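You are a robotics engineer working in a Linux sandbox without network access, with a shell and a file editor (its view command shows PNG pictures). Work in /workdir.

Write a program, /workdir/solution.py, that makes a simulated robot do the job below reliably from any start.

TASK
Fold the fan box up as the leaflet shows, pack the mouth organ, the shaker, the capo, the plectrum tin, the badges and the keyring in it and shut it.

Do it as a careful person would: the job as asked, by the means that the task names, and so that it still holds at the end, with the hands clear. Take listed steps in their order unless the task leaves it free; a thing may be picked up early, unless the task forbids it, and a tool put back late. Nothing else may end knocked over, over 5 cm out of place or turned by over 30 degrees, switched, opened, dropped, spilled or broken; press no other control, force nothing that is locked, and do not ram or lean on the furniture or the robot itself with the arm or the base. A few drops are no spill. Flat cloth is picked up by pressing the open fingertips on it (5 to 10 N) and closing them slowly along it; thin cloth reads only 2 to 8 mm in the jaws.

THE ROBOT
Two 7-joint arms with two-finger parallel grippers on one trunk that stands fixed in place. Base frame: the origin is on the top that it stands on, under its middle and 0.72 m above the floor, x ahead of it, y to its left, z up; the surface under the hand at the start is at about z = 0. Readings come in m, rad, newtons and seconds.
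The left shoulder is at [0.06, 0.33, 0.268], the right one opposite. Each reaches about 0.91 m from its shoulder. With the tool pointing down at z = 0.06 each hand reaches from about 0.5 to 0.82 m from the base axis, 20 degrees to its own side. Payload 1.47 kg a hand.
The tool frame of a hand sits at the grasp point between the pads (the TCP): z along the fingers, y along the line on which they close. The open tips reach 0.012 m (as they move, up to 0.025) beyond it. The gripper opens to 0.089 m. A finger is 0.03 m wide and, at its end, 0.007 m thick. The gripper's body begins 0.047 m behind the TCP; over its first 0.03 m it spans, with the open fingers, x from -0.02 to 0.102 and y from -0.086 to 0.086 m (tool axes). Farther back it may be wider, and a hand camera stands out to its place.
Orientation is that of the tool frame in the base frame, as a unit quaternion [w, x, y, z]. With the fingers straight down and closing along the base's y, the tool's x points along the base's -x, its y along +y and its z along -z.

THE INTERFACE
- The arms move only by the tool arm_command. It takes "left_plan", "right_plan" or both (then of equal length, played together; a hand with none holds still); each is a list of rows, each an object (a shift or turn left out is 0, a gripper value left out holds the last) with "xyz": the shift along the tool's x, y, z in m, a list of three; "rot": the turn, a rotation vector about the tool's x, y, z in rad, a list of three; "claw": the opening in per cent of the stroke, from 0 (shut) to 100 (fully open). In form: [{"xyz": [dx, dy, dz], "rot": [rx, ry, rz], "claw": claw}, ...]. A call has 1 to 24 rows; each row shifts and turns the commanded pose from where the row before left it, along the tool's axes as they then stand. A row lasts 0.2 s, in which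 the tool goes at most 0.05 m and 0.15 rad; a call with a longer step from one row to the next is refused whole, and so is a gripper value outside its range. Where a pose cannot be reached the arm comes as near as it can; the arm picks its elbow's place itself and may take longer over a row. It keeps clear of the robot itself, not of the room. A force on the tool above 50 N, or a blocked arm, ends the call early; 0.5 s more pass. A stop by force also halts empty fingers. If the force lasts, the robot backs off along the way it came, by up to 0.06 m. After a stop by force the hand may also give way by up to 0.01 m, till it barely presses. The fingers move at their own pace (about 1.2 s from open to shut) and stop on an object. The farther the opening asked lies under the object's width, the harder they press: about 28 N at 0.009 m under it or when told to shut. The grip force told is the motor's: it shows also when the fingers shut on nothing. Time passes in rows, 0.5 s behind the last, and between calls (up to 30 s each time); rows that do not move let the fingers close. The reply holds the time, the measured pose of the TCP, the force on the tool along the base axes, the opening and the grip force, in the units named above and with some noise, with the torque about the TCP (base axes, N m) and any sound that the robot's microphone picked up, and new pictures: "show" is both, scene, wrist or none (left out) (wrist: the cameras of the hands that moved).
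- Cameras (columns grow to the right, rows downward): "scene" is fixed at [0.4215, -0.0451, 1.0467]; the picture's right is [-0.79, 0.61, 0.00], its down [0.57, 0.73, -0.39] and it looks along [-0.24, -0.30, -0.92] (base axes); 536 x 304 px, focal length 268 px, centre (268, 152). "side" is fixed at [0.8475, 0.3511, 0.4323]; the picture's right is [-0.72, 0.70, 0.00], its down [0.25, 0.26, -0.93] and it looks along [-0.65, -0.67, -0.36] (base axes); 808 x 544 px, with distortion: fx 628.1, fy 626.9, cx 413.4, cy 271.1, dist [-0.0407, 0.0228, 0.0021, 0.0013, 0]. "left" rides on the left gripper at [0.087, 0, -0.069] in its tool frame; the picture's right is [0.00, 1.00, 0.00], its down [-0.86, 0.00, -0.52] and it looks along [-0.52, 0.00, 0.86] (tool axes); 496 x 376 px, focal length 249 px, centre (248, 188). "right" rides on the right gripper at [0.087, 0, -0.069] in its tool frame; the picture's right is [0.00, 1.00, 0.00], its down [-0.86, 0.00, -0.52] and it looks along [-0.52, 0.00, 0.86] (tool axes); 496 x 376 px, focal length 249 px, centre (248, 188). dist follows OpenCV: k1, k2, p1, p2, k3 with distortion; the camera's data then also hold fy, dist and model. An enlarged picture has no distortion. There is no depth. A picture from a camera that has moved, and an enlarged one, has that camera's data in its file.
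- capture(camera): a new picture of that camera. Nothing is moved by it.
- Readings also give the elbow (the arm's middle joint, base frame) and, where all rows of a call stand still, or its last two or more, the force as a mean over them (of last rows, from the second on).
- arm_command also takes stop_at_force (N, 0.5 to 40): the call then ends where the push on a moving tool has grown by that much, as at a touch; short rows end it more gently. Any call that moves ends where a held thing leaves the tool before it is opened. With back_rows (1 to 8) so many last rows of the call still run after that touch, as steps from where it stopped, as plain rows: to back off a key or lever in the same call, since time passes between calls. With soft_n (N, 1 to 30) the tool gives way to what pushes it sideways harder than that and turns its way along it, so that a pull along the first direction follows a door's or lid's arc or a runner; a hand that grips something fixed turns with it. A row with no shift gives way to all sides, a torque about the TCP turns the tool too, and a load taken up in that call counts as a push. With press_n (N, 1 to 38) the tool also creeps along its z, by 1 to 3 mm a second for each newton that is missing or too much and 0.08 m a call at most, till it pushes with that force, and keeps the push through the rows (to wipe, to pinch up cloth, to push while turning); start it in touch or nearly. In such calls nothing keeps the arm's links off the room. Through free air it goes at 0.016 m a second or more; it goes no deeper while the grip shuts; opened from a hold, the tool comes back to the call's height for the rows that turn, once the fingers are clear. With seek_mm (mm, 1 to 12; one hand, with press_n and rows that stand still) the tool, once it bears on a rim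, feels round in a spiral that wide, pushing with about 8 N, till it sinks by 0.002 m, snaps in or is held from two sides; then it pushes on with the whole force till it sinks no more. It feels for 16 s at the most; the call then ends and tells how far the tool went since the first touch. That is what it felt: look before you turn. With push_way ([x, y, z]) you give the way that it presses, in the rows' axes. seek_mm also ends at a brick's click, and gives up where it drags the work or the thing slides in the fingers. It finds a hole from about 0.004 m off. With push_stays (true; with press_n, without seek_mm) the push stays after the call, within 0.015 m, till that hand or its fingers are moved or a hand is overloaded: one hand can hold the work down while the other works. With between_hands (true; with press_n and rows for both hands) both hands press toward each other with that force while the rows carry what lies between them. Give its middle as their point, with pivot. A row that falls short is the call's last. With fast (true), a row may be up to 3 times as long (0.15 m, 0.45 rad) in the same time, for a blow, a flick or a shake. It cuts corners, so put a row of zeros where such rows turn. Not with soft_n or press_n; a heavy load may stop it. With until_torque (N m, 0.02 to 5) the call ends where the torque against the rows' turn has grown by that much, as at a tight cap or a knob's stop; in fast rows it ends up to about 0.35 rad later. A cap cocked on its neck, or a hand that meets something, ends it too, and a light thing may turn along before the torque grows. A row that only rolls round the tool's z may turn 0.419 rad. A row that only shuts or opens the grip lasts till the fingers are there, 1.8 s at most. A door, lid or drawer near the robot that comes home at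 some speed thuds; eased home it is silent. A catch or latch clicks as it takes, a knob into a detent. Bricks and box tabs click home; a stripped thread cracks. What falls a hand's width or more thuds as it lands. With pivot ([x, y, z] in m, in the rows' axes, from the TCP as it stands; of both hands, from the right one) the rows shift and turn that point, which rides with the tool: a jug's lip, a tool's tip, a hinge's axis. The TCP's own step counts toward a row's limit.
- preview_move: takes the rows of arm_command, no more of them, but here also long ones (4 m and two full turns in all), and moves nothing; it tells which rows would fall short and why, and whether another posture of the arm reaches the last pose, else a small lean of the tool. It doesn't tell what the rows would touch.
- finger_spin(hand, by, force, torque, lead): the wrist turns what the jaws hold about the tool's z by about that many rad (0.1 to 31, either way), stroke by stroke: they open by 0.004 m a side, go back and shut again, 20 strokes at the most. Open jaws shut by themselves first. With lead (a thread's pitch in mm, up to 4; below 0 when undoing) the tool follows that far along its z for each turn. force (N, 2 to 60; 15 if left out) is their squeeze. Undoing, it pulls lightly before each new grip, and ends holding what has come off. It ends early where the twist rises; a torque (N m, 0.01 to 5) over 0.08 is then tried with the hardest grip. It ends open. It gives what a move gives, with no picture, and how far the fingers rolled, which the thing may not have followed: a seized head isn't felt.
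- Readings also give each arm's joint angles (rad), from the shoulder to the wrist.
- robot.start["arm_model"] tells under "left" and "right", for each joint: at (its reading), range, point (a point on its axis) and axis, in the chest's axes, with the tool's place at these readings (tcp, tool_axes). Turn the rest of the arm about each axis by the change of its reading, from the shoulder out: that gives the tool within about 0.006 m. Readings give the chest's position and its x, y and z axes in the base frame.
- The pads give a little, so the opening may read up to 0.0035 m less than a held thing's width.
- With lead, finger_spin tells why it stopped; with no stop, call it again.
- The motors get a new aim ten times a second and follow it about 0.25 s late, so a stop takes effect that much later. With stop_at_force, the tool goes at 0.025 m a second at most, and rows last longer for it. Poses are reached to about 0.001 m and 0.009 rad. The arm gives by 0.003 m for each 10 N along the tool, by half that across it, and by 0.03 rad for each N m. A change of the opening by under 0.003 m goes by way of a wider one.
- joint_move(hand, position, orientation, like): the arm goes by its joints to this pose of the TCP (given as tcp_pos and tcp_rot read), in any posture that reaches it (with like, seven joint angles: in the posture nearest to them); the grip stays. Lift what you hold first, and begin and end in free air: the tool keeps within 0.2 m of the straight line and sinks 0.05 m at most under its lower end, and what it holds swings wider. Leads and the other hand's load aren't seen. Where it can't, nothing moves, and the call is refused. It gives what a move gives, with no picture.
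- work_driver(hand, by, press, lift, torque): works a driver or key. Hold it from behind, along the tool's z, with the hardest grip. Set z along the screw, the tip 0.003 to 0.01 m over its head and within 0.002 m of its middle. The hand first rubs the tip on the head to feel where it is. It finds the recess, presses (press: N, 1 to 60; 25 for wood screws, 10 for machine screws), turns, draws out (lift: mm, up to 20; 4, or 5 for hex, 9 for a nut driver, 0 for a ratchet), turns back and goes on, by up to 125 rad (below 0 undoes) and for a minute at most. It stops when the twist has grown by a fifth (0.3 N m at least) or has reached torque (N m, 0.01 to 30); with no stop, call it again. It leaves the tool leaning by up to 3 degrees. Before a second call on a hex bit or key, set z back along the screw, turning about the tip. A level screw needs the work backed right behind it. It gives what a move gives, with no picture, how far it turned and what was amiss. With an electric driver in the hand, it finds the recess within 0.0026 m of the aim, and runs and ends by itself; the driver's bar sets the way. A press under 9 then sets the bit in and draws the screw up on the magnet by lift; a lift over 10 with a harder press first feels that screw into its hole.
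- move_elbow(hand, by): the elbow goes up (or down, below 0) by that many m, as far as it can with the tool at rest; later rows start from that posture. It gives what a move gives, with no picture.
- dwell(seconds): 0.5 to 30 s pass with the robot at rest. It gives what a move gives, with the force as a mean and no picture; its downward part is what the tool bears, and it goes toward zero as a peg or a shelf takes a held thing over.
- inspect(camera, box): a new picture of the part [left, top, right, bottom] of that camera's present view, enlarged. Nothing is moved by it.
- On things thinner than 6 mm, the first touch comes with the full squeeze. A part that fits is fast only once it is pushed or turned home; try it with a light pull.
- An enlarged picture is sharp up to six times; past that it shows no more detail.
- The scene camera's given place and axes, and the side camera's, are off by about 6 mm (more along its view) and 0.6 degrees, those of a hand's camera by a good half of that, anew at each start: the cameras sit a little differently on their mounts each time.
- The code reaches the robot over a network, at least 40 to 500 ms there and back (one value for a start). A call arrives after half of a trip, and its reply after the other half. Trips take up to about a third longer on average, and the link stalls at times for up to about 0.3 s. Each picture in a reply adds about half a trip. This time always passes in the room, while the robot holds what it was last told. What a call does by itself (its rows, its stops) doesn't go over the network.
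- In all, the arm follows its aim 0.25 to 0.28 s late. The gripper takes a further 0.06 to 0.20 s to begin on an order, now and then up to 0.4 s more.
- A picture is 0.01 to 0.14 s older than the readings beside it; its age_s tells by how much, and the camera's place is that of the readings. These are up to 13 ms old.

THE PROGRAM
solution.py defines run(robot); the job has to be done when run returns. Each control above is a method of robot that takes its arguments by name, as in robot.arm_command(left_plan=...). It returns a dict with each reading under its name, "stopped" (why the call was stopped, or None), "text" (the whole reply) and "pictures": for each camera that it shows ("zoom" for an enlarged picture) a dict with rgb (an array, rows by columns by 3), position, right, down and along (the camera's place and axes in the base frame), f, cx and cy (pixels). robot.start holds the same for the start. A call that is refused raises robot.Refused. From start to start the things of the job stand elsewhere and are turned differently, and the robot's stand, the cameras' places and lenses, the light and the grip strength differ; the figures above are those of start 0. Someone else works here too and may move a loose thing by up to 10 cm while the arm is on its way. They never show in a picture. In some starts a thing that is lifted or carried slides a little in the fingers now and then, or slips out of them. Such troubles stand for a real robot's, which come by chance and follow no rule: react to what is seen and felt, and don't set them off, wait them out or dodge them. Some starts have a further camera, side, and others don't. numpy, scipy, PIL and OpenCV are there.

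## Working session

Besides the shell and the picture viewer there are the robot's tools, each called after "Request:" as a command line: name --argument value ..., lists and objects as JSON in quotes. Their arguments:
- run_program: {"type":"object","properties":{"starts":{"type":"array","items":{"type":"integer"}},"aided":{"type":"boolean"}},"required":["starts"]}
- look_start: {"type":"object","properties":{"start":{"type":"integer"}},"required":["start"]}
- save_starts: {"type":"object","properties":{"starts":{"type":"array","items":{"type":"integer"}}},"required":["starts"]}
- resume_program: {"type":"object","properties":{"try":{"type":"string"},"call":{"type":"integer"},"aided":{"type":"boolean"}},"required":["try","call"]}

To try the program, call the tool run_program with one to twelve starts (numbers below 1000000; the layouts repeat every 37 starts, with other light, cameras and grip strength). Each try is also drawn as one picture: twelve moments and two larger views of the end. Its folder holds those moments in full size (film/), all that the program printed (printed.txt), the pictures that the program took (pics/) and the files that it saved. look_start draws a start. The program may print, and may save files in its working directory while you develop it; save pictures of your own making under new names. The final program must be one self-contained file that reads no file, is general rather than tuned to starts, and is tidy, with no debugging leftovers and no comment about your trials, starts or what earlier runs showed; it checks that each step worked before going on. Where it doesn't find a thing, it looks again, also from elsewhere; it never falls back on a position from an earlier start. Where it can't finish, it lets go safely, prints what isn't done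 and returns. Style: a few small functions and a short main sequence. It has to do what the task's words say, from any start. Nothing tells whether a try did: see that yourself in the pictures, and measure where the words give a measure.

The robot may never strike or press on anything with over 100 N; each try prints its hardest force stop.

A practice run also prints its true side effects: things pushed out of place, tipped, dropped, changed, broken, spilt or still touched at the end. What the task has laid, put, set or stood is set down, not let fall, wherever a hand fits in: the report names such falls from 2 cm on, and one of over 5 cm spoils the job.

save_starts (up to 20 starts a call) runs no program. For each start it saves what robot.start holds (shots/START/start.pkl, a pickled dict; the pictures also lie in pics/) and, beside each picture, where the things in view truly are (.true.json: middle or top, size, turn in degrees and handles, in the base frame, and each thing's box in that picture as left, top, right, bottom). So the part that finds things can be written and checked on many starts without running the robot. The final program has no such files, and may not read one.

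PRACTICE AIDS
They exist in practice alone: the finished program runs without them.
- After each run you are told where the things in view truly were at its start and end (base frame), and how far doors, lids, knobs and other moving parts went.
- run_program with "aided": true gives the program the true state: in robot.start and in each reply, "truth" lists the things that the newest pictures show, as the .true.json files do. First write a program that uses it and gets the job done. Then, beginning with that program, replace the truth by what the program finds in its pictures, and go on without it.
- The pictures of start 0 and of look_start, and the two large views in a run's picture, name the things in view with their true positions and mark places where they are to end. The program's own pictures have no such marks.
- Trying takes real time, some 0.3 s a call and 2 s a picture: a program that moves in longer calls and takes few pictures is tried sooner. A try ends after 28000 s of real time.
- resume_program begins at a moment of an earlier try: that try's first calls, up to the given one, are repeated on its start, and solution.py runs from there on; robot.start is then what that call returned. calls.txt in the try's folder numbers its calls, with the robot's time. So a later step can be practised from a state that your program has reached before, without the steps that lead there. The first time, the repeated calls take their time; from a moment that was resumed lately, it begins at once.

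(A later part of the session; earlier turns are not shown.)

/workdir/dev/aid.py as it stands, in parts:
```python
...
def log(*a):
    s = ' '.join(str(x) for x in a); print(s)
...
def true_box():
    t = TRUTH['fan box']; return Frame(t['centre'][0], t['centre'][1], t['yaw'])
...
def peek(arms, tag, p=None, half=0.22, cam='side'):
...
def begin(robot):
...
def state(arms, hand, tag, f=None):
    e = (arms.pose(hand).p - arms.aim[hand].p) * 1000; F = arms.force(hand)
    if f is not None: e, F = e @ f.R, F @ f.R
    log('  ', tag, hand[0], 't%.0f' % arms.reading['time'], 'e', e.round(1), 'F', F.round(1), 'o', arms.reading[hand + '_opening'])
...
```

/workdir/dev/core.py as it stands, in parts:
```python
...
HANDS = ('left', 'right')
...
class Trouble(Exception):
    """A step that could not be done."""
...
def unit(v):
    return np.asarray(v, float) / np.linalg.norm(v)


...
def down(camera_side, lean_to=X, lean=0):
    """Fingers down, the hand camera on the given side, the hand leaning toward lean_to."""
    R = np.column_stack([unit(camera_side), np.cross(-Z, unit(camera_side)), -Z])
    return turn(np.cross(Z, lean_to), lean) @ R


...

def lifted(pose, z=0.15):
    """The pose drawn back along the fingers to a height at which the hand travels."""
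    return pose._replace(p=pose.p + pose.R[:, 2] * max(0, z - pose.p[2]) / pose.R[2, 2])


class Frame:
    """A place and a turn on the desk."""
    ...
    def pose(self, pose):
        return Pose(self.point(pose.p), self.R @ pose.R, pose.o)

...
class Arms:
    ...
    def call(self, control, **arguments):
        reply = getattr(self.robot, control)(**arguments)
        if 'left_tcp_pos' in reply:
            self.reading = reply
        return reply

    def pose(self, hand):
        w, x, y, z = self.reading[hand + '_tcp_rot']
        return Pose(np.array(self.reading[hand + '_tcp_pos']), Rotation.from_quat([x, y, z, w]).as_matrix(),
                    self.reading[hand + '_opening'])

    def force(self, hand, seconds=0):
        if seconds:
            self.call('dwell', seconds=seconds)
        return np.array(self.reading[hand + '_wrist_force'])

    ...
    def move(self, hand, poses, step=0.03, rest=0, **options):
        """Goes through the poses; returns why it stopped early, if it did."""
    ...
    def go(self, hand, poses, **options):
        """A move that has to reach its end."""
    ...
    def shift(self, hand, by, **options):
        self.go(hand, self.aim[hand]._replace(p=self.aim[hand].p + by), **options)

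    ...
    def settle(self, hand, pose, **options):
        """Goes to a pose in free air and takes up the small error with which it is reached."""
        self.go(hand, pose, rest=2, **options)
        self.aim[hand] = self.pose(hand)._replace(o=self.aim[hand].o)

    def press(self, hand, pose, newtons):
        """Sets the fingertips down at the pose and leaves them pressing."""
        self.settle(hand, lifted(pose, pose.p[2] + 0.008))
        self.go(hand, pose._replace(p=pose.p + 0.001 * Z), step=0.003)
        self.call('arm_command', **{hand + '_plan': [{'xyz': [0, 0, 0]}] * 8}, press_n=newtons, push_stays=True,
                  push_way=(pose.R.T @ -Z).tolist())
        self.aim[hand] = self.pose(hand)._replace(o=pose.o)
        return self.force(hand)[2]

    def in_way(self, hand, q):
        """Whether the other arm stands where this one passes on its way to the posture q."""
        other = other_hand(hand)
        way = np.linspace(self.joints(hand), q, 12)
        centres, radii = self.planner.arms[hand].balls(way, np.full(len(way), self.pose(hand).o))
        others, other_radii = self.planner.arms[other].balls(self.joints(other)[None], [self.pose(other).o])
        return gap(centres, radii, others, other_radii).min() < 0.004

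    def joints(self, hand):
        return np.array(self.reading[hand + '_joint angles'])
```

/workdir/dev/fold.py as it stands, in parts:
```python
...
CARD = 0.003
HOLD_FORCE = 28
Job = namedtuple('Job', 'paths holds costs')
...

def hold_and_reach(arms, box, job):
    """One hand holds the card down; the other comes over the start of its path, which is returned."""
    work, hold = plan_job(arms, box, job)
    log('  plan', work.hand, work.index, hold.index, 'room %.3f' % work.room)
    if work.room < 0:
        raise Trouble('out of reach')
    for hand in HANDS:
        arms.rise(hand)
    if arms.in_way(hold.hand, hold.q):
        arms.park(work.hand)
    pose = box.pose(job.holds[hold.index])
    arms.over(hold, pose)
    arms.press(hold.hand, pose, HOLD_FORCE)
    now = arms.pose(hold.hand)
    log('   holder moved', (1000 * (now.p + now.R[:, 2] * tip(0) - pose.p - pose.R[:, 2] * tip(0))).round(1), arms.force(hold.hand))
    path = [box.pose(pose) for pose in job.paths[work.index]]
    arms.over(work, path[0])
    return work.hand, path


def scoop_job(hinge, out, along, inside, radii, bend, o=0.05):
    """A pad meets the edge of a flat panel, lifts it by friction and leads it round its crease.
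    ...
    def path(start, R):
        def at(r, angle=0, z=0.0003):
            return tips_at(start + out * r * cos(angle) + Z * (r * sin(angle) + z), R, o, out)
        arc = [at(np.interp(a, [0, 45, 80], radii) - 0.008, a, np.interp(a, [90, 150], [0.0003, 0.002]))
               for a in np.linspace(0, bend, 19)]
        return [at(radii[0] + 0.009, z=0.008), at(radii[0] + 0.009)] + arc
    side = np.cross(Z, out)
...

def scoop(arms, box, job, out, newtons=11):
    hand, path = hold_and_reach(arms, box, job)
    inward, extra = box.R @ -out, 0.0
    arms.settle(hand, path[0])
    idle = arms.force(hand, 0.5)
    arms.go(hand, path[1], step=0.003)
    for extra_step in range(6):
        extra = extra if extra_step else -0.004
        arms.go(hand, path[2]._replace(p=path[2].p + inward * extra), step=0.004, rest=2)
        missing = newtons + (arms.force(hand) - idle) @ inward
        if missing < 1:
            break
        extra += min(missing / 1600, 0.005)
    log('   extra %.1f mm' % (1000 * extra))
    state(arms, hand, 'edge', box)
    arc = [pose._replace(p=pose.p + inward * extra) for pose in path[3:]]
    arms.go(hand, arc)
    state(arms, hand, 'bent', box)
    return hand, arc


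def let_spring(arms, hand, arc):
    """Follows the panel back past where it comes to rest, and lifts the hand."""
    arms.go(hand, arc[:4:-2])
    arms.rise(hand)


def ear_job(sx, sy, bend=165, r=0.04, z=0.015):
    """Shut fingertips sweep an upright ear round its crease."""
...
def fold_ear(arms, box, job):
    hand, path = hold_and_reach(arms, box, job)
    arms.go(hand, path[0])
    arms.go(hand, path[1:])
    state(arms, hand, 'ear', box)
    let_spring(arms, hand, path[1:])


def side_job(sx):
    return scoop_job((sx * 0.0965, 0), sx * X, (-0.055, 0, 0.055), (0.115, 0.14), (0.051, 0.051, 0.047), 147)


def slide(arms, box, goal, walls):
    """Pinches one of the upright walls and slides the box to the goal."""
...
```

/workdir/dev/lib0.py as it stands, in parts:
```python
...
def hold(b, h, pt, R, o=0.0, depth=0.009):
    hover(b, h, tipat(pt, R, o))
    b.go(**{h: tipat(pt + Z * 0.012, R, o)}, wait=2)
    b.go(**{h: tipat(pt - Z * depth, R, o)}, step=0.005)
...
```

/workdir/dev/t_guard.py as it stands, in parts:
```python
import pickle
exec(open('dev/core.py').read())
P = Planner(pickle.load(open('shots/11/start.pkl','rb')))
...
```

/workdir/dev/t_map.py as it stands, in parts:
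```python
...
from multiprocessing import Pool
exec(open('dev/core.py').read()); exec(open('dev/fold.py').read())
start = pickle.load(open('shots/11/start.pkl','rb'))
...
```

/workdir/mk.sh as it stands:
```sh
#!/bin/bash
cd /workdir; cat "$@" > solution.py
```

Request:
run_program --starts '[17]' --aided true

```text
start 17: the program crashed; ended at 165 s after 81 calls; force stops 0; side effects: fan box front is still touched; picture: runs/021_start17/film.png
truly, at the start (base frame, m): fan box middle [0.275, 0.207, 0.002], turned 6.0 degrees; mouth organ middle [0.392, -0.1, 0.019], turned 180.0 degrees; fan box inside top [0.274, 0.208, 0.003], turned 6.0 degrees; shaker middle [0.386, -0.26, 0.018], turned -179.0 degrees; capo middle [0.389, -0.18, 0.017], turned 176.0 degrees; plectrum tin middle [0.282, -0.096, 0.016], turned 175.0 degrees; badges middle [0.276, -0.256, 0.017], turned 178.0 degrees; keyring middle [0.279, -0.176, 0.018], turned -178.0 degrees; fan box right front ear middle [0.408, 0.102, 0.002], turned to -0.0 degrees (shut 90.0, open 0.0); fan box inner wall middle [0.292, 0.033, 0.002], turned to 0.0 degrees (shut 90.0, open 0.0); fan box wall top middle [0.289, 0.061, 0.002], turned to -0.0 degrees (shut 90.0, open 0.0); fan box right side middle [0.396, 0.219, 0.002], turned to 0.0 degrees (shut 90.0, open 0.0); fan box front wall middle [0.286, 0.09, 0.002], turned to -0.0 degrees (shut 90.0, open 0.0); gift board middle [0.344, -0.179, 0.004], turned 178.0 degrees; fan box right back ear middle [0.384, 0.335, 0.002], turned to 0.0 degrees (shut 90.0, open 0.0); fan box left front ear middle [0.165, 0.078, 0.002], turned to -0.0 degrees (shut 90.0, open 0.0)
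truly, at the end (base frame, m): fan box middle [0.33, 0.194, 0.002], turned 9.0 degrees; mouth organ middle [0.392, -0.1, 0.019], turned 180.0 degrees; fan box inside top [0.329, 0.195, 0.003], turned 9.0 degrees; shaker middle [0.386, -0.26, 0.018], turned -179.0 degrees; capo middle [0.389, -0.18, 0.017], turned 176.0 degrees; plectrum tin middle [0.282, -0.096, 0.016], turned 175.0 degrees; badges middle [0.276, -0.256, 0.017], turned 178.0 degrees; keyring middle [0.279, -0.176, 0.018], turned -178.0 degrees; fan box front wall middle [0.348, 0.078, 0.001], turned to -0.1 degrees (shut 90.0, open 0.0); fan box wall top middle [0.353, 0.049, 0.001], turned to 1.0 degrees (shut 90.0, open 0.0); fan box right front ear middle [0.423, 0.114, 0.036], turned to 80.5 degrees (shut 90.0, open 0.0); fan box inner wall middle [0.357, 0.021, 0.002], turned to -0.0 degrees (shut 90.0, open 0.0); fan box left front ear middle [0.265, 0.089, 0.037], turned to 81.1 degrees (shut 90.0, open 0.0); fan box right back ear middle [0.395, 0.298, 0.036], turned to 81.1 degrees (shut 90.0, open 0.0); fan box right side middle [0.435, 0.211, 0.025], turned to 66.9 degrees (shut 90.0, open 0.0); fan box back wall middle [0.311, 0.31, 0.002], turned to -0.2 degrees (shut 90.0, open 0.0)
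truly, parts that move: fan box right front ear turns from 90 (shut) to 0 (open) degrees: -0 at the start, -6.9 to 157.7 on the way, 80.5 at the end; fan box inner wall turns from 90 (shut) to 0 (open) degrees: 0 at the start, 0 to 0 on the way, -0 at the end; fan box wall top turns from 90 (shut) to 0 (open) degrees: -0 at the start, -0 to 1 on the way, 1 at the end; fan box right side turns from 90 (shut) to 0 (open) degrees: 0 at the start, 0 to 138.7 on the way, 66.9 at the end; fan box front wall turns from 90 (shut) to 0 (open) degrees: -0 at the start, -0.1 to 0.1 on the way, -0.1 at the end; fan box right back ear turns from 90 (shut) to 0 (open) degrees: 0 at the start, -6.8 to 156.7 on the way, 81.1 at the end; fan box left front ear turns from 90 (shut) to 0 (open) degrees: -0 at the start, -6.4 to 158.7 on the way, 81.1 at the end; fan box right lid wing turns from 90 (shut) to 0 (open) degrees: 0 at the start, 0 to 0.1 on the way, 0.1 at the end
  plan left 1 40 room 0.024
   holder moved [ 0.   0.6 -1.8] [ -1.1 -10.2  25.4]
   extra 2.0 mm
   edge l t28 e [6.7 0.3 3.8] F [12.1  0.4 -0.5] o 0.0527
   bent l t32 e [ 4.1 -1.7  5.5] F [ 3.2 -3.2  7.5] o 0.0526
   side [0.275, 0.209, 0.002] 6.0 0 {'right side': 70.9, 'right front ear': -0.8, 'right back ear': -0.8}
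  slide right 0 room 0.077
   pinched r t46 e [ 0.  -0.7  1.5] F [-1.7  0.1  3.4] o 0.0026
   slid r t49 e [1.1 0.3 1.8] F [-1.7  0.3  3.5] o 0.0026
   slid [0.319, 0.191, 0.002] 9.0 0 {'right side': 71.0, 'right front ear': -0.7, 'right back ear': -0.7}
  plan right 15 121 room 0.024
   holder moved [ 1.   0.8 -0.3] [-8.1  5.3 29. ]
   extra 3.5 mm
   edge r t82 e [-5.3  0.2 -1.2] F [-10.   -1.1   2.9] o 0.0524
   bent r t87 e [-2.   0.7 -0.3] F [-8.8 -3.3  6.6] o 0.052
   side [0.327, 0.19, 0.002] 9.0 0 {'right side': 70.9, 'right front ear': -0.7, 'left side': 72.1, 'left front ear': -0.8, 'right back ear': -0.7}
  plan right 15 27 room 0.076
   holder moved [-1.5  1.9 -3.1] [-8.7 -1.  26.8]
   ear r t113 e [-0.5  1.2  1. ] F [ 0.7  0.6 -0.2] o 0.0
   ear [0.328, 0.191, 0.002] 9.0 0 {'right back ear': -0.7, 'right front ear': 80.6, 'left back ear': -0.8, 'right side': 65.3}
  plan right 5 90 room 0.055
   holder moved [ 1.  -0.8 -1.4] [-9.5 -4.9 28. ]
   ear r t138 e [-0.8  0.   0.5] F [ 1.2 -0.6 -0.5] o 0.0
   ear [0.328, 0.191, 0.002] 9.0 0 {'right back ear': -0.7, 'left front ear': 81.2, 'right side': 65.3, 'left back ear': -0.8}
  plan left 0 42 room 0.058
   holder moved [ 2.1  2.5 -1.2] [-6.3 -8.  27. ]
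   ear l t162 e [-0.7 -0.5 -0. ] F [-1.1  0.3  0.5] o 0.0
   ear [0.33, 0.194, 0.002] 9.0 0 {'wall top': 1.0, 'right front ear': 80.5, 'left front ear': 81.1, 'right back ear': 81.1, 'right side': 66.9}
  plan right 4 52 room -0.006
Traceback (most recent call last):
  File "solution.py", line 539, in run
    fold_ear(arms, box, ear_job(sx, sy))
    ~~~~~~~~^^^^^^^^^^^^^^^^^^^^^^^^^^^^
  File "solution.py", line 499, in fold_ear
    hand, path = hold_and_reach(arms, box, job)
                 ~~~~~~~~~~~~~~^^^^^^^^^^^^^^^^
  File "solution.py", line 425, in hold_and_reach
    raise Trouble('out of reach')
<run_path>.Trouble: out of reach
```

```bash
cd /workdir; tail -4 runs/021_start17/calls.txt; python3 - <<'E'
s=open('dev/core.py').read()
a=s.index("    def press(self"); b=s.index("    def in_way(")
s=s[:a]+'''    def press(self, hand, pose, push):
        """Sets the fingertips down at the pose and leaves them pushing with the force push."""
        self.settle(hand, lifted(pose, pose.p[2] + 0.008))
        idle, give = self.force(hand), np.array([0.0004, 0.0004, 0.0003])
        to_shoulder = unit((self.planner.arms[hand].foot - pose.p) * [1, 1, 0])
        self.go(hand, [pose, pose._replace(p=pose.p + give * push * 0.9 - to_shoulder * push[2] * 0.00015)], step=0.002, rest=2)
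        for _ in range(4):
            missing = push + self.force(hand) - idle
            log('    press', missing.round(1))
            if np.linalg.norm(missing) < 4:
                return
            self.shift(hand, np.clip(give * missing, -0.004, 0.004), step=0.002, rest=2)
        raise Trouble('the %s hand finds no hold on the card' % hand)

'''+s[b:]
open('dev/core.py','w').write(s)
s=open('dev/fold.py').read()
s=s.replace("def hold_and_reach(arms, box, job):","def hold_and_reach(arms, box, job, against=0 * X):").replace("arms.press(hold.hand, pose, HOLD_FORCE)","arms.press(hold.hand, pose, box.R @ against - HOLD_FORCE * Z)")
s=s.replace("    hand, path = hold_and_reach(arms, box, job)\n    inward","    hand, path = hold_and_reach(arms, box, job, 4 * out)\n    inward")
open('dev/fold.py','w').write(s)
E
cat > dev/e13.py <<'E'
def run(robot):
    arms = begin(robot); peek(arms, 'a', cam='scene'); box = true_box()
    for h in HANDS:
        arms.move(h, lifted(arms.aim[h])); arms.aim[h] = arms.pose(h)._replace(o=None)
    slide(arms, box, Frame(0.345, 0.165, 12), [((0.0965, y), X) for y in (0.0,)])
    peek(arms, 'slid', box.c); box = true_box()
    fold_ear(arms, box, ear_job(-1, 1))
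    peek(arms, 'ear', box.c); box = true_box()
    job = scoop_job((0, -0.0915), -Y, (0,), (0.15, 0.2), (0.1055, 0.095, 0.085), 60)
    hand, arc = scoop(arms, box, job, -Y, 7)
    peek(arms, 'front', box.c)
    let_spring(arms, hand, arc)
    peek(arms, 'front', box.c)
E
./mk.sh dev/core.py dev/aid.py dev/fold.py dev/e13.py
```

```text
78 161.7 s arm_command
79 163.8 s arm_command
80 165.2 s arm_command
81 165.3 s inspect
```

Request:
resume_program --try "runs/021_start17" --call 80 --aided true

```text
start 17: the program crashed; ended at 180 s after 15 calls; force stops 0; side effects: none; picture: runs/022_start17/film.png
truly, at the start (base frame, m): fan box middle [0.275, 0.207, 0.002], turned 6.0 degrees; mouth organ middle [0.392, -0.1, 0.019], turned 180.0 degrees; fan box inside top [0.274, 0.208, 0.003], turned 6.0 degrees; shaker middle [0.386, -0.26, 0.018], turned -179.0 degrees; capo middle [0.389, -0.18, 0.017], turned 176.0 degrees; plectrum tin middle [0.282, -0.096, 0.016], turned 175.0 degrees; badges middle [0.276, -0.256, 0.017], turned 178.0 degrees; keyring middle [0.279, -0.176, 0.018], turned -178.0 degrees; fan box right front ear middle [0.408, 0.102, 0.002], turned to -0.0 degrees (shut 90.0, open 0.0); fan box inner wall middle [0.292, 0.033, 0.002], turned to 0.0 degrees (shut 90.0, open 0.0); fan box wall top middle [0.289, 0.061, 0.002], turned to -0.0 degrees (shut 90.0, open 0.0); fan box right side middle [0.396, 0.219, 0.002], turned to 0.0 degrees (shut 90.0, open 0.0); fan box front wall middle [0.286, 0.09, 0.002], turned to -0.0 degrees (shut 90.0, open 0.0); gift board middle [0.344, -0.179, 0.004], turned 178.0 degrees; fan box right back ear middle [0.384, 0.335, 0.002], turned to 0.0 degrees (shut 90.0, open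 0.0); fan box left front ear middle [0.165, 0.078, 0.002], turned to -0.0 degrees (shut 90.0, open 0.0)
truly, at the end (base frame, m): fan box middle [0.279, 0.209, 0.002], turned 6.0 degrees; mouth organ middle [0.392, -0.1, 0.019], turned 180.0 degrees; fan box inside top [0.279, 0.211, 0.003], turned 6.0 degrees; shaker middle [0.386, -0.26, 0.018], turned -179.0 degrees; capo middle [0.389, -0.18, 0.017], turned 176.0 degrees; plectrum tin middle [0.282, -0.096, 0.016], turned 175.0 degrees; badges middle [0.276, -0.256, 0.017], turned 178.0 degrees; keyring middle [0.279, -0.176, 0.018], turned -178.0 degrees; fan box right side middle [0.401, 0.222, 0.005], turned to 6.7 degrees (shut 90.0, open 0.0); fan box right front ear middle [0.413, 0.105, 0.005], turned to 0.1 degrees (shut 90.0, open 0.0); fan box right back ear middle [0.388, 0.338, 0.005], turned to 0.0 degrees (shut 90.0, open 0.0); fan box front wall middle [0.292, 0.092, 0.002], turned to -0.2 degrees (shut 90.0, open 0.0); fan box wall top middle [0.295, 0.064, 0.002], turned to -0.4 degrees (shut 90.0, open 0.0); fan box inner wall middle [0.298, 0.035, 0.002], turned to 0.7 degrees (shut 90.0, open 0.0); fan box back wall middle [0.267, 0.326, 0.002], turned to 0.0 degrees (shut 90.0, open 0.0); fan box right lid wing middle [0.366, 0.452, 0.002], turned to 0.4 degrees (shut 90.0, open 0.0)
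truly, parts that move: fan box right front ear turns from 90 (shut) to 0 (open) degrees: -0 at the start, -0 to 0.1 on the way, 0.1 at the end; fan box inner wall turns from 90 (shut) to 0 (open) degrees: 0 at the start, 0 to 0.7 on the way, 0.7 at the end; fan box wall top turns from 90 (shut) to 0 (open) degrees: -0 at the start, -0.4 to -0 on the way, -0.4 at the end; fan box right side turns from 90 (shut) to 0 (open) degrees: 0 at the start, 0 to 11 on the way, 6.7 at the end; fan box front wall turns from 90 (shut) to 0 (open) degrees: -0 at the start, -0.2 to 0.5 on the way, -0.2 at the end; fan box right back ear turns from 90 (shut) to 0 (open) degrees: 0 at the start, 0 to 0 on the way, 0 at the end; fan box left front ear turns from 90 (shut) to 0 (open) degrees: -0 at the start, -0 to -0 on the way, 0 at the end; fan box right lid wing turns from 90 (shut) to 0 (open) degrees: 0 at the start, 0 to 0.5 on the way, 0.4 at the end
   a [0.28, 0.209, 0.002] 6.0 0 {'inner wall': 0.7, 'right side': 6.7}
  slide left 3 room 0.064
   pinched l t174 e [0.5 1.8 0.4] F [ 0.4 -0.4 -0.5] o 0.0
   slid l t177 e [ 0.5  0.4 -0.8] F [-0.1  0.3 -0.5] o 0.0
   slid [0.279, 0.209, 0.002] 6.0 0 {'right side': 6.7, 'inner wall': 0.7}
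  plan right 6 0 room -0.045
Traceback (most recent call last):
  File "solution.py", line 540, in run
    fold_ear(arms, box, ear_job(-1, 1))
    ~~~~~~~~^^^^^^^^^^^^^^^^^^^^^^^^^^^
  File "solution.py", line 504, in fold_ear
    hand, path = hold_and_reach(arms, box, job)
                 ~~~~~~~~~~~~~~^^^^^^^^^^^^^^^^
  File "solution.py", line 430, in hold_and_reach
    raise Trouble('out of reach')
<run_path>.Trouble: out of reach
```

```bash
cd /workdir; python3 - <<'E'
s=open('dev/fold.py').read()
a=s.index("def scoop(arms"); b=s.index("def let_spring")
s=s[:a]+'''def push_edge(arms, hand, pose, inward, newtons, idle):
    """Moves the pad in against the card's edge until it pushes hard enough; returns how far past the pose."""
    extra = -0.003
    for _ in range(6):
        arms.go(hand, pose._replace(p=pose.p + inward * extra), step=0.004, rest=2)
        missing = newtons + (arms.force(hand) - idle) @ inward
        if missing < 1.5:
            return extra
        extra += min(missing / 1600, 0.005)
    raise Trouble('the edge of the card was not felt')


def scoop(arms, box, job, out, newtons=14):
    hand, path = hold_and_reach(arms, box, job, 0.4 * newtons * out)
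    inward = box.R @ -out
    for _ in range(4):
        arms.settle(hand, path[0])
        idle = arms.force(hand, 0.5)
        arms.go(hand, path[1], step=0.003)
        extra = push_edge(arms, hand, path[2], inward, newtons, idle)
        log('   extra %.1f mm' % (1000 * extra))
        state(arms, hand, 'edge', box)
        arc = [pose._replace(p=pose.p + inward * (extra - 0.002 * min(k, 4) / 4)) for k, pose in enumerate(path[3:])]
        arms.go(hand, arc[:5], rest=3)
        state(arms, hand, 'lifted', box)
        if np.linalg.norm(arms.force(hand) - idle) > 1.2:
            arms.go(hand, arc[5:])
            state(arms, hand, 'bent', box)
            return hand, arc
        arms.go(hand, path[0]._replace(p=path[0].p + 0.02 * Z))
    raise Trouble('the pad slips off the edge of the card')


'''+s[b:]
s=s.replace("HOLD_FORCE = 28","HOLD_FORCE = 32")
open('dev/fold.py','w').write(s)
E
cat > dev/e12.py <<'E'
def run(robot):
    arms = begin(robot); box = true_box()
    let_spring(arms, *scoop(arms, box, side_job(1), X))
    peek(arms, 'side', box.c); box = true_box()
    slide(arms, box, Frame(0.345, 0.165, 12), [((0.0965, y), X) for y in (-0.05, 0.05)])
    peek(arms, 'slid', box.c); box = true_box()
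    let_spring(arms, *scoop(arms, box, side_job(-1), -X))
    peek(arms, 'side', box.c); box = true_box()
    for sy in (-1, 1):
        for sx in (1, -1):
            fold_ear(arms, box, ear_job(sx, sy))
            peek(arms, 'ear', box.c); box = true_box()
    job = scoop_job((0, -0.0915), -Y, (0,), (0.15, 0.2), (0.1055, 0.095, 0.085), 60)
    hand, arc = scoop(arms, box, job, -Y, 8)
    peek(arms, 'front', box.c)
    let_spring(arms, hand, arc)
    peek(arms, 'front', box.c)
E
./mk.sh dev/core.py dev/aid.py dev/fold.py dev/e12.py
```

```text
(no output)
```

Request:
run_program --starts '[17]' --aided true

```text
start 17: the program crashed; ended at 116 s after 59 calls; force stops 0; side effects: fan box back is still touched; picture: runs/023_start17/film.png
truly, at the start (base frame, m): fan box middle [0.275, 0.207, 0.002], turned 6.0 degrees; mouth organ middle [0.392, -0.1, 0.019], turned 180.0 degrees; fan box inside top [0.274, 0.208, 0.003], turned 6.0 degrees; shaker middle [0.386, -0.26, 0.018], turned -179.0 degrees; capo middle [0.389, -0.18, 0.017], turned 176.0 degrees; plectrum tin middle [0.282, -0.096, 0.016], turned 175.0 degrees; badges middle [0.276, -0.256, 0.017], turned 178.0 degrees; keyring middle [0.279, -0.176, 0.018], turned -178.0 degrees; fan box right front ear middle [0.408, 0.102, 0.002], turned to -0.0 degrees (shut 90.0, open 0.0); fan box inner wall middle [0.292, 0.033, 0.002], turned to 0.0 degrees (shut 90.0, open 0.0); fan box wall top middle [0.289, 0.061, 0.002], turned to -0.0 degrees (shut 90.0, open 0.0); fan box right side middle [0.396, 0.219, 0.002], turned to 0.0 degrees (shut 90.0, open 0.0); fan box front wall middle [0.286, 0.09, 0.002], turned to -0.0 degrees (shut 90.0, open 0.0); gift board middle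 [0.344, -0.179, 0.004], turned 178.0 degrees; fan box right back ear middle [0.384, 0.335, 0.002], turned to 0.0 degrees (shut 90.0, open 0.0); fan box left front ear middle [0.165, 0.078, 0.002], turned to -0.0 degrees (shut 90.0, open 0.0)
truly, at the end (base frame, m): fan box middle [0.344, 0.162, 0.002], turned 12.0 degrees; mouth organ middle [0.392, -0.1, 0.019], turned 180.0 degrees; fan box inside top [0.344, 0.164, 0.003], turned 12.0 degrees; shaker middle [0.386, -0.26, 0.018], turned -179.0 degrees; capo middle [0.389, -0.18, 0.017], turned 176.0 degrees; plectrum tin middle [0.282, -0.096, 0.016], turned 175.0 degrees; badges middle [0.276, -0.256, 0.017], turned 178.0 degrees; keyring middle [0.279, -0.176, 0.018], turned -178.0 degrees; fan box back wall middle [0.32, 0.277, 0.001], turned to 0.0 degrees (shut 90.0, open 0.0); fan box right back ear middle [0.423, 0.298, 0.025], turned to -0.5 degrees (shut 90.0, open 0.0); fan box lid middle [0.297, 0.387, 0.002], turned to 0.2 degrees (shut 90.0, open 0.0); fan box left side middle [0.241, 0.141, 0.026], turned to 71.1 degrees (shut 90.0, open 0.0); fan box right lid wing middle [0.406, 0.413, 0.002], turned to 0.1 degrees (shut 90.0, open 0.0); fan box left back ear middle [0.217, 0.255, 0.026], turned to -0.4 degrees (shut 90.0, open 0.0); fan box right side middle [0.447, 0.184, 0.026], turned to 70.5 degrees (shut 90.0, open 0.0); fan box left front ear middle [0.265, 0.026, 0.026], turned to -0.4 degrees (shut 90.0, open 0.0)
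truly, parts that move: fan box right front ear turns from 90 (shut) to 0 (open) degrees: -0 at the start, -5.9 to -0 on the way, -0.5 at the end; fan box inner wall turns from 90 (shut) to 0 (open) degrees: 0 at the start, 0 to 0 on the way, -0 at the end; fan box wall top turns from 90 (shut) to 0 (open) degrees: -0 at the start, -0 to -0 on the way, -0 at the end; fan box right side turns from 90 (shut) to 0 (open) degrees: 0 at the start, 0 to 138.2 on the way, 70.5 at the end; fan box front wall turns from 90 (shut) to 0 (open) degrees: -0 at the start, -0 to 0.1 on the way, 0 at the end; fan box right back ear turns from 90 (shut) to 0 (open) degrees: 0 at the start, -5.9 to 0 on the way, -0.5 at the end; fan box left front ear turns from 90 (shut) to 0 (open) degrees: -0 at the start, -7.6 to 0.1 on the way, -0.4 at the end; fan box right lid wing turns from 90 (shut) to 0 (open) degrees: 0 at the start, 0 to 0.1 on the way, 0.1 at the end
  plan left 1 40 room 0.024
    press [  4.6   4.4 -22.8]
    press [  1.6  -4.2 -12.5]
    press [ 0.6 -3.4 -5.7]
    press [-0.9 -3.5 -1.2]
   holder moved [-0.  -1.6 -2. ] [-6.5 -4.4 31.6]
   extra 3.6 mm
   edge l t34 e [ 7.6 -0.2  2.4] F [14.7  0.2 -1.1] o 0.0536
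   lifted l t36 e [5.5 0.1 2.5] F [10.3  0.6  1.1] o 0.0523
   bent l t40 e [ 3.5 -0.2  3.7] F [ 3.8  0.5 10. ] o 0.0516
   side [0.275, 0.207, 0.002] 6.0 0 {'right side': 70.6, 'right front ear': -0.5, 'right back ear': -0.5}
  slide right 0 room 0.077
   pinched r t54 e [ 0.1 -0.8  0.7] F [-0.5  1.2  1.8] o 0.0029
   slid r t57 e [-0.6 -0.4  0.9] F [-0.1 -0.5  1.7] o 0.0029
   slid [0.345, 0.161, 0.002] 12.0 0 {'right side': 70.7, 'right front ear': -0.5, 'right back ear': -0.5}
  plan right 9 73 room 0.024
    press [ -5.5  -1.4 -11.4]
    press [-3.5  1.6 -5.6]
    press [-2.2  0.3 -1.1]
   holder moved [ 1.2  1.1 -0.5] [ 3.4  1.8 30.8]
   extra 4.8 mm
   edge r t92 e [-9.4  0.3 -1.2] F [-13.7  -1.1   2.2] o 0.0535
   lifted r t94 e [-8.9  0.3 -1. ] F [-11.    0.3   3. ] o 0.0533
   bent r t98 e [-3.1 -0.8  3.6] F [-5.9 -3.4  9.2] o 0.0522
   side [0.345, 0.161, 0.002] 12.0 0 {'right side': 70.6, 'left side': 71.2, 'right back ear': -0.5, 'right front ear': -0.5}
  plan right 15 27 room 0.075
    press [  3.5  -2.6 -21.2]
    press [-5.3 -1.4 -8. ]
    press [-4.4 -0.9 -1.3]
    press [-2.7  0.4 -3.3]
Traceback (most recent call last):
  File "solution.py", line 556, in run
    fold_ear(arms, box, ear_job(sx, sy))
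    ~~~~~~~~^^^^^^^^^^^^^^^^^^^^^^^^^^^^
  File "solution.py", line 516, in fold_ear
    hand, path = hold_and_reach(arms, box, job)
                 ~~~~~~~~~~~~~~^^^^^^^^^^^^^^^^
  File "solution.py", line 437, in hold_and_reach
    arms.press(hold.hand, pose, box.R @ against - HOLD_FORCE * Z)
    ~~~~~~~~~~^^^^^^^^^^^^^^^^^^^^^^^^^^^^^^^^^^^^^^^^^^^^^^^^^^^
  File "solution.py", line 337, in press
    raise Trouble('the %s hand finds no hold on the card' % hand)
<run_path>.Trouble: the left hand finds no hold on the card
```

```bash
cd /workdir; python3 - <<'E'
s=open('dev/core.py').read()
a=s.index("    def press(self"); b=s.index("    def in_way(")
s=s[:a]+'''    def press(self, hand, pose, push):
        """Sets the fingertips down at the pose and leaves them pushing with the force push."""
        self.settle(hand, lifted(pose, pose.p[2] + 0.008))
        idle, give = self.force(hand), np.array([0.0004, 0.0004, 0.00045])
        to_shoulder = unit((self.planner.arms[hand].foot - pose.p) * [1, 1, 0])
        self.go(hand, [pose, pose._replace(p=pose.p + give * push * 0.9 - to_shoulder * push[2] * 0.00013)], step=0.0025, rest=2)
        for _ in range(6):
            missing = push + self.force(hand) - idle
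            log('    press', missing.round(1))
            if np.linalg.norm(missing) < 3 - 0.1 * push[2]:
                return
            self.shift(hand, np.clip(give * missing, -0.007, 0.007), step=0.0025, rest=2)
        raise Trouble('the %s hand finds no hold on the card' % hand)

'''+s[b:]
open('dev/core.py','w').write(s)
s=open('dev/fold.py').read()
s=s.replace("def hold_and_reach(arms, box, job, against=0 * X):","def hold_and_reach(arms, box, job, push=-14 * Z):").replace("box.R @ against - HOLD_FORCE * Z","box.R @ push").replace("0.4 * newtons * out)","newtons * (0.4 * out - 2.3 * Z))").replace("HOLD_FORCE = 32\n","")
open('dev/fold.py','w').write(s)
E
./mk.sh dev/core.py dev/aid.py dev/fold.py dev/e12.py
```

```text
(no output)
```

Request:
run_program --starts '[17]' --aided true

```text
start 17: the program crashed; ended at 167 s after 81 calls; force stops 0; side effects: fan box is still touched; picture: runs/024_start17/film.png
truly, at the start (base frame, m): fan box middle [0.275, 0.207, 0.002], turned 6.0 degrees; mouth organ middle [0.392, -0.1, 0.019], turned 180.0 degrees; fan box inside top [0.274, 0.208, 0.003], turned 6.0 degrees; shaker middle [0.386, -0.26, 0.018], turned -179.0 degrees; capo middle [0.389, -0.18, 0.017], turned 176.0 degrees; plectrum tin middle [0.282, -0.096, 0.016], turned 175.0 degrees; badges middle [0.276, -0.256, 0.017], turned 178.0 degrees; keyring middle [0.279, -0.176, 0.018], turned -178.0 degrees; fan box right front ear middle [0.408, 0.102, 0.002], turned to -0.0 degrees (shut 90.0, open 0.0); fan box inner wall middle [0.292, 0.033, 0.002], turned to 0.0 degrees (shut 90.0, open 0.0); fan box wall top middle [0.289, 0.061, 0.002], turned to -0.0 degrees (shut 90.0, open 0.0); fan box right side middle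 [0.396, 0.219, 0.002], turned to 0.0 degrees (shut 90.0, open 0.0); fan box front wall middle [0.286, 0.09, 0.002], turned to -0.0 degrees (shut 90.0, open 0.0); gift board middle [0.344, -0.179, 0.004], turned 178.0 degrees; fan box right back ear middle [0.384, 0.335, 0.002], turned to 0.0 degrees (shut 90.0, open 0.0); fan box left front ear middle [0.165, 0.078, 0.002], turned to -0.0 degrees (shut 90.0, open 0.0)
truly, at the end (base frame, m): fan box middle [0.272, 0.203, 0.002], turned 6.0 degrees; mouth organ middle [0.392, -0.1, 0.019], turned 180.0 degrees; fan box inside top [0.272, 0.205, 0.003], turned 6.0 degrees; shaker middle [0.386, -0.26, 0.018], turned -179.0 degrees; capo middle [0.389, -0.18, 0.017], turned 176.0 degrees; plectrum tin middle [0.282, -0.096, 0.016], turned 175.0 degrees; badges middle [0.276, -0.256, 0.017], turned 178.0 degrees; keyring middle [0.279, -0.176, 0.018], turned -178.0 degrees; fan box front wall middle [0.284, 0.087, 0.002], turned to 0.0 degrees (shut 90.0, open 0.0); fan box left side middle [0.151, 0.191, 0.007], turned to 13.5 degrees (shut 90.0, open 0.0); fan box wall top middle [0.286, 0.058, 0.002], turned to -0.0 degrees (shut 90.0, open 0.0); fan box left front ear middle [0.163, 0.074, 0.007], turned to -0.8 degrees (shut 90.0, open 0.0); fan box right back ear middle [0.381, 0.332, 0.007], turned to -0.0 degrees (shut 90.0, open 0.0); fan box inner wall middle [0.289, 0.03, 0.002], turned to -0.0 degrees (shut 90.0, open 0.0); fan box back wall middle [0.26, 0.32, 0.002], turned to 0.0 degrees (shut 90.0, open 0.0); fan box right side middle [0.393, 0.216, 0.007], turned to 12.0 degrees (shut 90.0, open 0.0)
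truly, parts that move: fan box right front ear turns from 90 (shut) to 0 (open) degrees: -0 at the start, -0 to -0 on the way, -0 at the end; fan box inner wall turns from 90 (shut) to 0 (open) degrees: 0 at the start, 0 to 0 on the way, -0 at the end; fan box wall top turns from 90 (shut) to 0 (open) degrees: -0 at the start, -0 to -0 on the way, -0 at the end; fan box right side turns from 90 (shut) to 0 (open) degrees: 0 at the start, 0 to 12 on the way, 12 at the end; fan box front wall turns from 90 (shut) to 0 (open) degrees: -0 at the start, -0 to -0 on the way, 0 at the end; fan box right back ear turns from 90 (shut) to 0 (open) degrees: 0 at the start, 0 to 0 on the way, -0 at the end; fan box left front ear turns from 90 (shut) to 0 (open) degrees: -0 at the start, -0.9 to -0 on the way, -0.8 at the end; fan box right lid wing turns from 90 (shut) to 0 (open) degrees: 0 at the start, 0 to 0.1 on the way, 0.1 at the end
  plan left 1 40 room 0.024
    press [  2.7  -1.2 -12.1]
    press [ 0.6 -4.7 -3.7]
   holder moved [-0.4 -0.8 -2.1] [-5.4 -5.7 28.4]
   extra 4.1 mm
   edge l t32 e [8.5 0.4 4.7] F [12.9 -0.3 -0.2] o 0.0525
   lifted l t34 e [0.4 0.8 0.7] F [-0.2  0.2  0.7] o 0.0505
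   bent l t37 e [0.3 2.1 0.9] F [ 0.5 -0.9  0.9] o 0.0505
   side [0.275, 0.207, 0.002] 6.0 0 {'right side': 12.0}
  slide right 0 room 0.077
   pinched r t51 e [-1.6 -0.1 -0.1] F [ 0.4 -0.   0.2] o 0.0
   slid r t54 e [-0.4  0.2 -0.6] F [ 0.5 -0.1  0.5] o 0.0
   slid [0.274, 0.202, 0.002] 6.0 0 {'right side': 12.0}
  plan right 1 25 room 0.015
    press [-6.8  0.1  1.9]
    press [-1.1 -2.  -3.4]
   holder moved [-0.2  0.1 -0.6] [ 5.2 -2.  28.6]
   extra 5.6 mm
   edge r t86 e [-11.    0.9  -0.7] F [-12.2  -0.7   2.2] o 0.0537
   lifted r t88 e [-10.    0.5   0.2] F [-11.3  -1.4   0.7] o 0.0527
   bent r t91 e [0.5 0.5 1.4] F [-0.4 -0.2  0.6] o 0.0502
   side [0.274, 0.202, 0.002] 6.0 0 {'right side': 12.0, 'left side': 16.3, 'left back ear': -1.0}
  plan right 10 26 room 0.077
    press [ 0.2 -1.1  0.9]
   holder moved [ 0.1  0.3 -1.6] [ 0.  -1.9 14.7]
   ear r t118 e [ 0.5  0.6 -0. ] F [-0.5  0.4  0.3] o 0.0
   ear [0.272, 0.203, 0.002] 6.0 0 {'right side': 12.0}
  plan right 1 27 room 0.048
    press [-2.7 -1.   1.5]
   holder moved [ 1.  -0.3 -1.1] [-2.7 -0.2 15.7]
   ear r t139 e [ 0.7  0.4 -0.3] F [-0.2 -0.4 -0.3] o 0.0
   ear [0.272, 0.203, 0.002] 6.0 0 {'left back ear': -0.8, 'left side': 13.4}
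  plan left 1 66 room 0.061
    press [-0.4  0.5 -7.5]
    press [-1.7 -4.6 -1.4]
    press [-1.6 -2.5 -1. ]
   holder moved [-0.   1.1 -0.5] [-1.2 -2.2 12.6]
   ear l t164 e [-0.3 -0.6  0.8] F [-0.3 -0.4 -0.3] o 0.0
   ear [0.272, 0.203, 0.002] 6.0 0 {'left side': 13.5, 'left front ear': -0.8, 'right side': 12.0}
  plan right 6 0 room -0.048
Traceback (most recent call last):
  File "solution.py", line 555, in run
    fold_ear(arms, box, ear_job(sx, sy))
    ~~~~~~~~^^^^^^^^^^^^^^^^^^^^^^^^^^^^
  File "solution.py", line 515, in fold_ear
    hand, path = hold_and_reach(arms, box, job)
                 ~~~~~~~~~~~~~~^^^^^^^^^^^^^^^^
  File "solution.py", line 429, in hold_and_reach
    raise Trouble('out of reach')
<run_path>.Trouble: out of reach
```

```bash
cd /workdir; python3 - <<'E'
s=open('dev/fold.py').read()
a=s.index("def scoop(arms"); b=s.index("def let_spring")
s=s[:a]+'''def scoop(arms, box, job, out, newtons=14):
    """The first short lift leaves the edge off the desk, so that the pad then takes it from lower down."""
    hand, path = hold_and_reach(arms, box, job, newtons * (0.4 * out - 2.3 * Z))
    inward = box.R @ -out
    for _ in range(3):
        arms.settle(hand, path[0])
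        idle = arms.force(hand)
        arms.go(hand, path[1], step=0.003)
        extra = push_edge(arms, hand, path[2], inward, newtons, idle)
        log('   extra %.1f mm' % (1000 * extra))
        state(arms, hand, 'edge', box)
        arc = [moved(pose, inward * extra) for pose in path[2:]]
        arms.go(hand, arc[1:4] + [moved(arc[3], -0.022 * inward), moved(path[1], 0.003 * Z)], step=0.01)
        peek(arms, 'pre', box.c)
        arc = [moved(pose, inward * (extra - 0.003)) for pose in path[2:]]
        arms.go(hand, moved(arc[0], 0.001 * Z), step=0.005)
        arms.go(hand, arc[1:], rest=3)
        state(arms, hand, 'bent', box)
        if np.linalg.norm(arms.force(hand) - idle) > 1.2:
            return hand, arc
        arms.go(hand, arc[::-3][:-1] + [moved(path[0], 0.02 * Z)])
    raise Trouble('the pad slips off the edge of the card')


'''+s[b:]
s=s.replace("pose._replace(p=pose.p + inward * extra), step","moved(pose, inward * extra), step").replace("    extra = -0.003\n","    extra = 0.0\n")
open('dev/fold.py','w').write(s)
s=open('dev/core.py').read()
s=s.replace("def lifted(pose","def moved(pose, by):\n    return pose._replace(p=pose.p + by)\n\n\ndef lifted(pose")
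s=s.replace("""    def force(self, hand, seconds=0):
        if seconds:
            self.call('dwell', seconds=seconds)
        return np.array(self.reading[hand + '_wrist_force'])""","""    def force(self, hand):
        return np.array(self.reading.get(hand + '_mean force', self.reading[hand + '_wrist_force']))""")
s=s.replace("self.go(hand, pose, rest=2, **options)","self.go(hand, pose, rest=3, **options)")
open('dev/core.py','w').write(s)
E
./mk.sh dev/core.py dev/aid.py dev/fold.py dev/e12.py
```

```text
(no output)
```

Request:
run_program --starts '[17]' --aided true

```text
start 17: the program crashed; ended at 90 s after 45 calls; force stops 0; side effects: fan box is still touched; fan box left side is still touched; picture: runs/025_start17/film.png
truly, at the start (base frame, m): fan box middle [0.275, 0.207, 0.002], turned 6.0 degrees; mouth organ middle [0.392, -0.1, 0.019], turned 180.0 degrees; fan box inside top [0.274, 0.208, 0.003], turned 6.0 degrees; shaker middle [0.386, -0.26, 0.018], turned -179.0 degrees; capo middle [0.389, -0.18, 0.017], turned 176.0 degrees; plectrum tin middle [0.282, -0.096, 0.016], turned 175.0 degrees; badges middle [0.276, -0.256, 0.017], turned 178.0 degrees; keyring middle [0.279, -0.176, 0.018], turned -178.0 degrees; fan box right front ear middle [0.408, 0.102, 0.002], turned to -0.0 degrees (shut 90.0, open 0.0); fan box inner wall middle [0.292, 0.033, 0.002], turned to 0.0 degrees (shut 90.0, open 0.0); fan box wall top middle [0.289, 0.061, 0.002], turned to -0.0 degrees (shut 90.0, open 0.0); fan box right side middle [0.396, 0.219, 0.002], turned to 0.0 degrees (shut 90.0, open 0.0); fan box front wall middle [0.286, 0.09, 0.002], turned to -0.0 degrees (shut 90.0, open 0.0); gift board middle [0.344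, -0.179, 0.004], turned 178.0 degrees; fan box right back ear middle [0.384, 0.335, 0.002], turned to 0.0 degrees (shut 90.0, open 0.0); fan box left front ear middle [0.165, 0.078, 0.002], turned to -0.0 degrees (shut 90.0, open 0.0)
truly, at the end (base frame, m): fan box middle [0.345, 0.161, 0.002], turned 11.0 degrees; mouth organ middle [0.392, -0.1, 0.019], turned 180.0 degrees; fan box inside top [0.345, 0.163, 0.003], turned 11.0 degrees; shaker middle [0.386, -0.26, 0.018], turned -179.0 degrees; capo middle [0.389, -0.18, 0.017], turned 176.0 degrees; plectrum tin middle [0.282, -0.096, 0.016], turned 175.0 degrees; badges middle [0.276, -0.256, 0.017], turned 178.0 degrees; keyring middle [0.279, -0.176, 0.018], turned -178.0 degrees; fan box left side middle [0.225, 0.137, 0.002], turned to 0.0 degrees (shut 90.0, open 0.0); fan box right side middle [0.447, 0.182, 0.026], turned to 71.7 degrees (shut 90.0, open 0.0); fan box left back ear middle [0.202, 0.251, 0.002], turned to 0.1 degrees (shut 90.0, open 0.0); fan box left front ear middle [0.249, 0.021, 0.002], turned to 0.1 degrees (shut 90.0, open 0.0); fan box right back ear middle [0.424, 0.296, 0.026], turned to -0.9 degrees (shut 90.0, open 0.0); fan box right front ear middle [0.471, 0.067, 0.026], turned to -0.9 degrees (shut 90.0, open 0.0); fan box back wall middle [0.322, 0.276, 0.002], turned to 0.1 degrees (shut 90.0, open 0.0); fan box front wall middle [0.368, 0.046, 0.002], turned to 0.0 degrees (shut 90.0, open 0.0)
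truly, parts that move: fan box right front ear turns from 90 (shut) to 0 (open) degrees: -0 at the start, -4 to -0 on the way, -0.9 at the end; fan box inner wall turns from 90 (shut) to 0 (open) degrees: 0 at the start, 0 to 0 on the way, -0 at the end; fan box wall top turns from 90 (shut) to 0 (open) degrees: -0 at the start, -0 to -0 on the way, 0 at the end; fan box right side turns from 90 (shut) to 0 (open) degrees: 0 at the start, 0 to 136.7 on the way, 71.7 at the end; fan box front wall turns from 90 (shut) to 0 (open) degrees: -0 at the start, -0 to -0 on the way, 0 at the end; fan box right back ear turns from 90 (shut) to 0 (open) degrees: 0 at the start, -4 to 0 on the way, -0.9 at the end; fan box left front ear turns from 90 (shut) to 0 (open) degrees: -0 at the start, -0 to 0.1 on the way, 0.1 at the end; fan box right lid wing turns from 90 (shut) to 0 (open) degrees: 0 at the start, 0 to 0 on the way, 0 at the end
  plan left 1 40 room 0.024
    press [  3.2  -0.8 -12. ]
    press [ 1.3 -6.4 -0.3]
    press [ 0.  -2.6 -0.1]
   holder moved [ 0.4 -0.6 -2.1] [-5.44 -3.09 31.86]
   extra 3.5 mm
   edge l t29 e [7.6 0.1 4.5] F [12.7 -1.5 -0.4] o 0.0532
   pre [0.274, 0.207, 0.002] 6.0 0 {'right side': 5.8}
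   bent l t38 e [2.7 0.1 5.1] F [2.1 1.1 7.4] o 0.0508
   side [0.274, 0.207, 0.002] 6.0 0 {'right side': 71.7, 'right front ear': -1.0, 'right back ear': -1.0}
  slide right 0 room 0.077
   pinched r t53 e [-1.2 -0.4  0.8] F [-0.5 -0.1  0.7] o 0.0029
   slid r t56 e [-0.9  0.5  0.8] F [-2.   0.8  3.3] o 0.0034
   slid [0.345, 0.161, 0.002] 12.0 0 {'right side': 71.8, 'right front ear': -0.9, 'right back ear': -1.0}
  plan right 9 73 room 0.024
    press [-8.2  1.4 -2.8]
    press [-2.7 -0.9 -3.4]
   holder moved [-1.2  0.3 -0.5] [ 2.84  0.29 28.42]
Traceback (most recent call last):
  File "solution.py", line 556, in run
    let_spring(arms, *scoop(arms, box, side_job(-1), -X))
                      ~~~~~^^^^^^^^^^^^^^^^^^^^^^^^^^^^^
  File "solution.py", line 484, in scoop
    extra = push_edge(arms, hand, path[2], inward, newtons, idle)
  File "solution.py", line 473, in push_edge
    raise Trouble('the edge of the card was not felt')
<run_path>.Trouble: the edge of the card was not felt
```

```bash
cd /workdir; python3 - <<'E'
s=open('dev/fold.py').read()
a=s.index("def push_edge"); b=s.index("def let_spring")
s=s[:a]+'''def push_edge(arms, hand, start, pose, inward, newtons):
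    """Sets the pad on the desk and pushes it against the card's edge; returns how far past the pose it had to go."""
    idle, extra, sink = arms.force(hand), 0.0, 0.0025
    arms.go(hand, moved(start, -sink * Z), step=0.002, rest=2)
    state(arms, hand, 'desk')
    if arms.pose(hand).p[2] < start.p[2] - 0.0015:
        sink = 0.0005
        arms.go(hand, moved(start, -sink * Z))
    sink += 0.0002 * newtons * max(0, inward @ arms.to_shoulder(hand))
    for _ in range(4):
        arms.go(hand, moved(pose, inward * extra - sink * Z), step=0.004, rest=2)
        state(arms, hand, 'push')
        missing = newtons + (arms.force(hand) - idle) @ inward
        if missing < 2:
            break
        extra += min(missing / 1500, 0.005)
    return extra if missing < newtons / 2 else None


def scoop(arms, box, job, out, newtons=14):
    """The first short lift leaves the edge off the desk, so that the pad then takes it from lower down."""
    hand, path = hold_and_reach(arms, box, job, newtons * (0.4 * out - 2.3 * Z))
    inward = box.R @ -out
    for _ in range(3):
        arms.settle(hand, path[0])
        idle = arms.force(hand)
        extra = push_edge(arms, hand, path[1], path[2], inward, newtons)
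        if extra is None:
            arms.shift(hand, 0.01 * Z)
            continue
        log('   extra %.1f mm' % (1000 * extra))
        arc = [moved(pose, inward * extra) for pose in path[2:]]
        arms.go(hand, arc[1:4] + [moved(arc[3], -0.022 * inward), path[1]], step=0.008)
        peek(arms, 'pre', box.c)
        arc = [moved(pose, inward * (extra - 0.003)) for pose in path[2:]]
        arms.go(hand, arc[0], step=0.005)
        arms.go(hand, arc[1:], rest=3)
        state(arms, hand, 'bent', box)
        if np.linalg.norm(arms.force(hand) - idle) > 1.2:
            return hand, arc
        arms.go(hand, arc[::-3][:-1] + [moved(path[0], 0.02 * Z)])
    raise Trouble('the pad slips off the edge of the card')


'''+s[b:]
s=s.replace("z=0.0003):","z=0.0):").replace("[0.0003, 0.002]","[0, 0.002]").replace("z=0.008), at","z=0.006), at")
open('dev/fold.py','w').write(s)
s=open('dev/core.py').read()
s=s.replace("        to_shoulder = unit((self.planner.arms[hand].foot - pose.p) * [1, 1, 0])\n","").replace("- to_shoulder * push[2]","- self.to_shoulder(hand) * push[2]")
s=s.replace("    def joints(self","    def to_shoulder(self, hand):\n        return unit((self.planner.arms[hand].foot - self.aim[hand].p) * [1, 1, 0])\n\n    def joints(self")
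open('dev/core.py','w').write(s)
E
./mk.sh dev/core.py dev/aid.py dev/fold.py dev/e12.py
```

```text
(no output)
```

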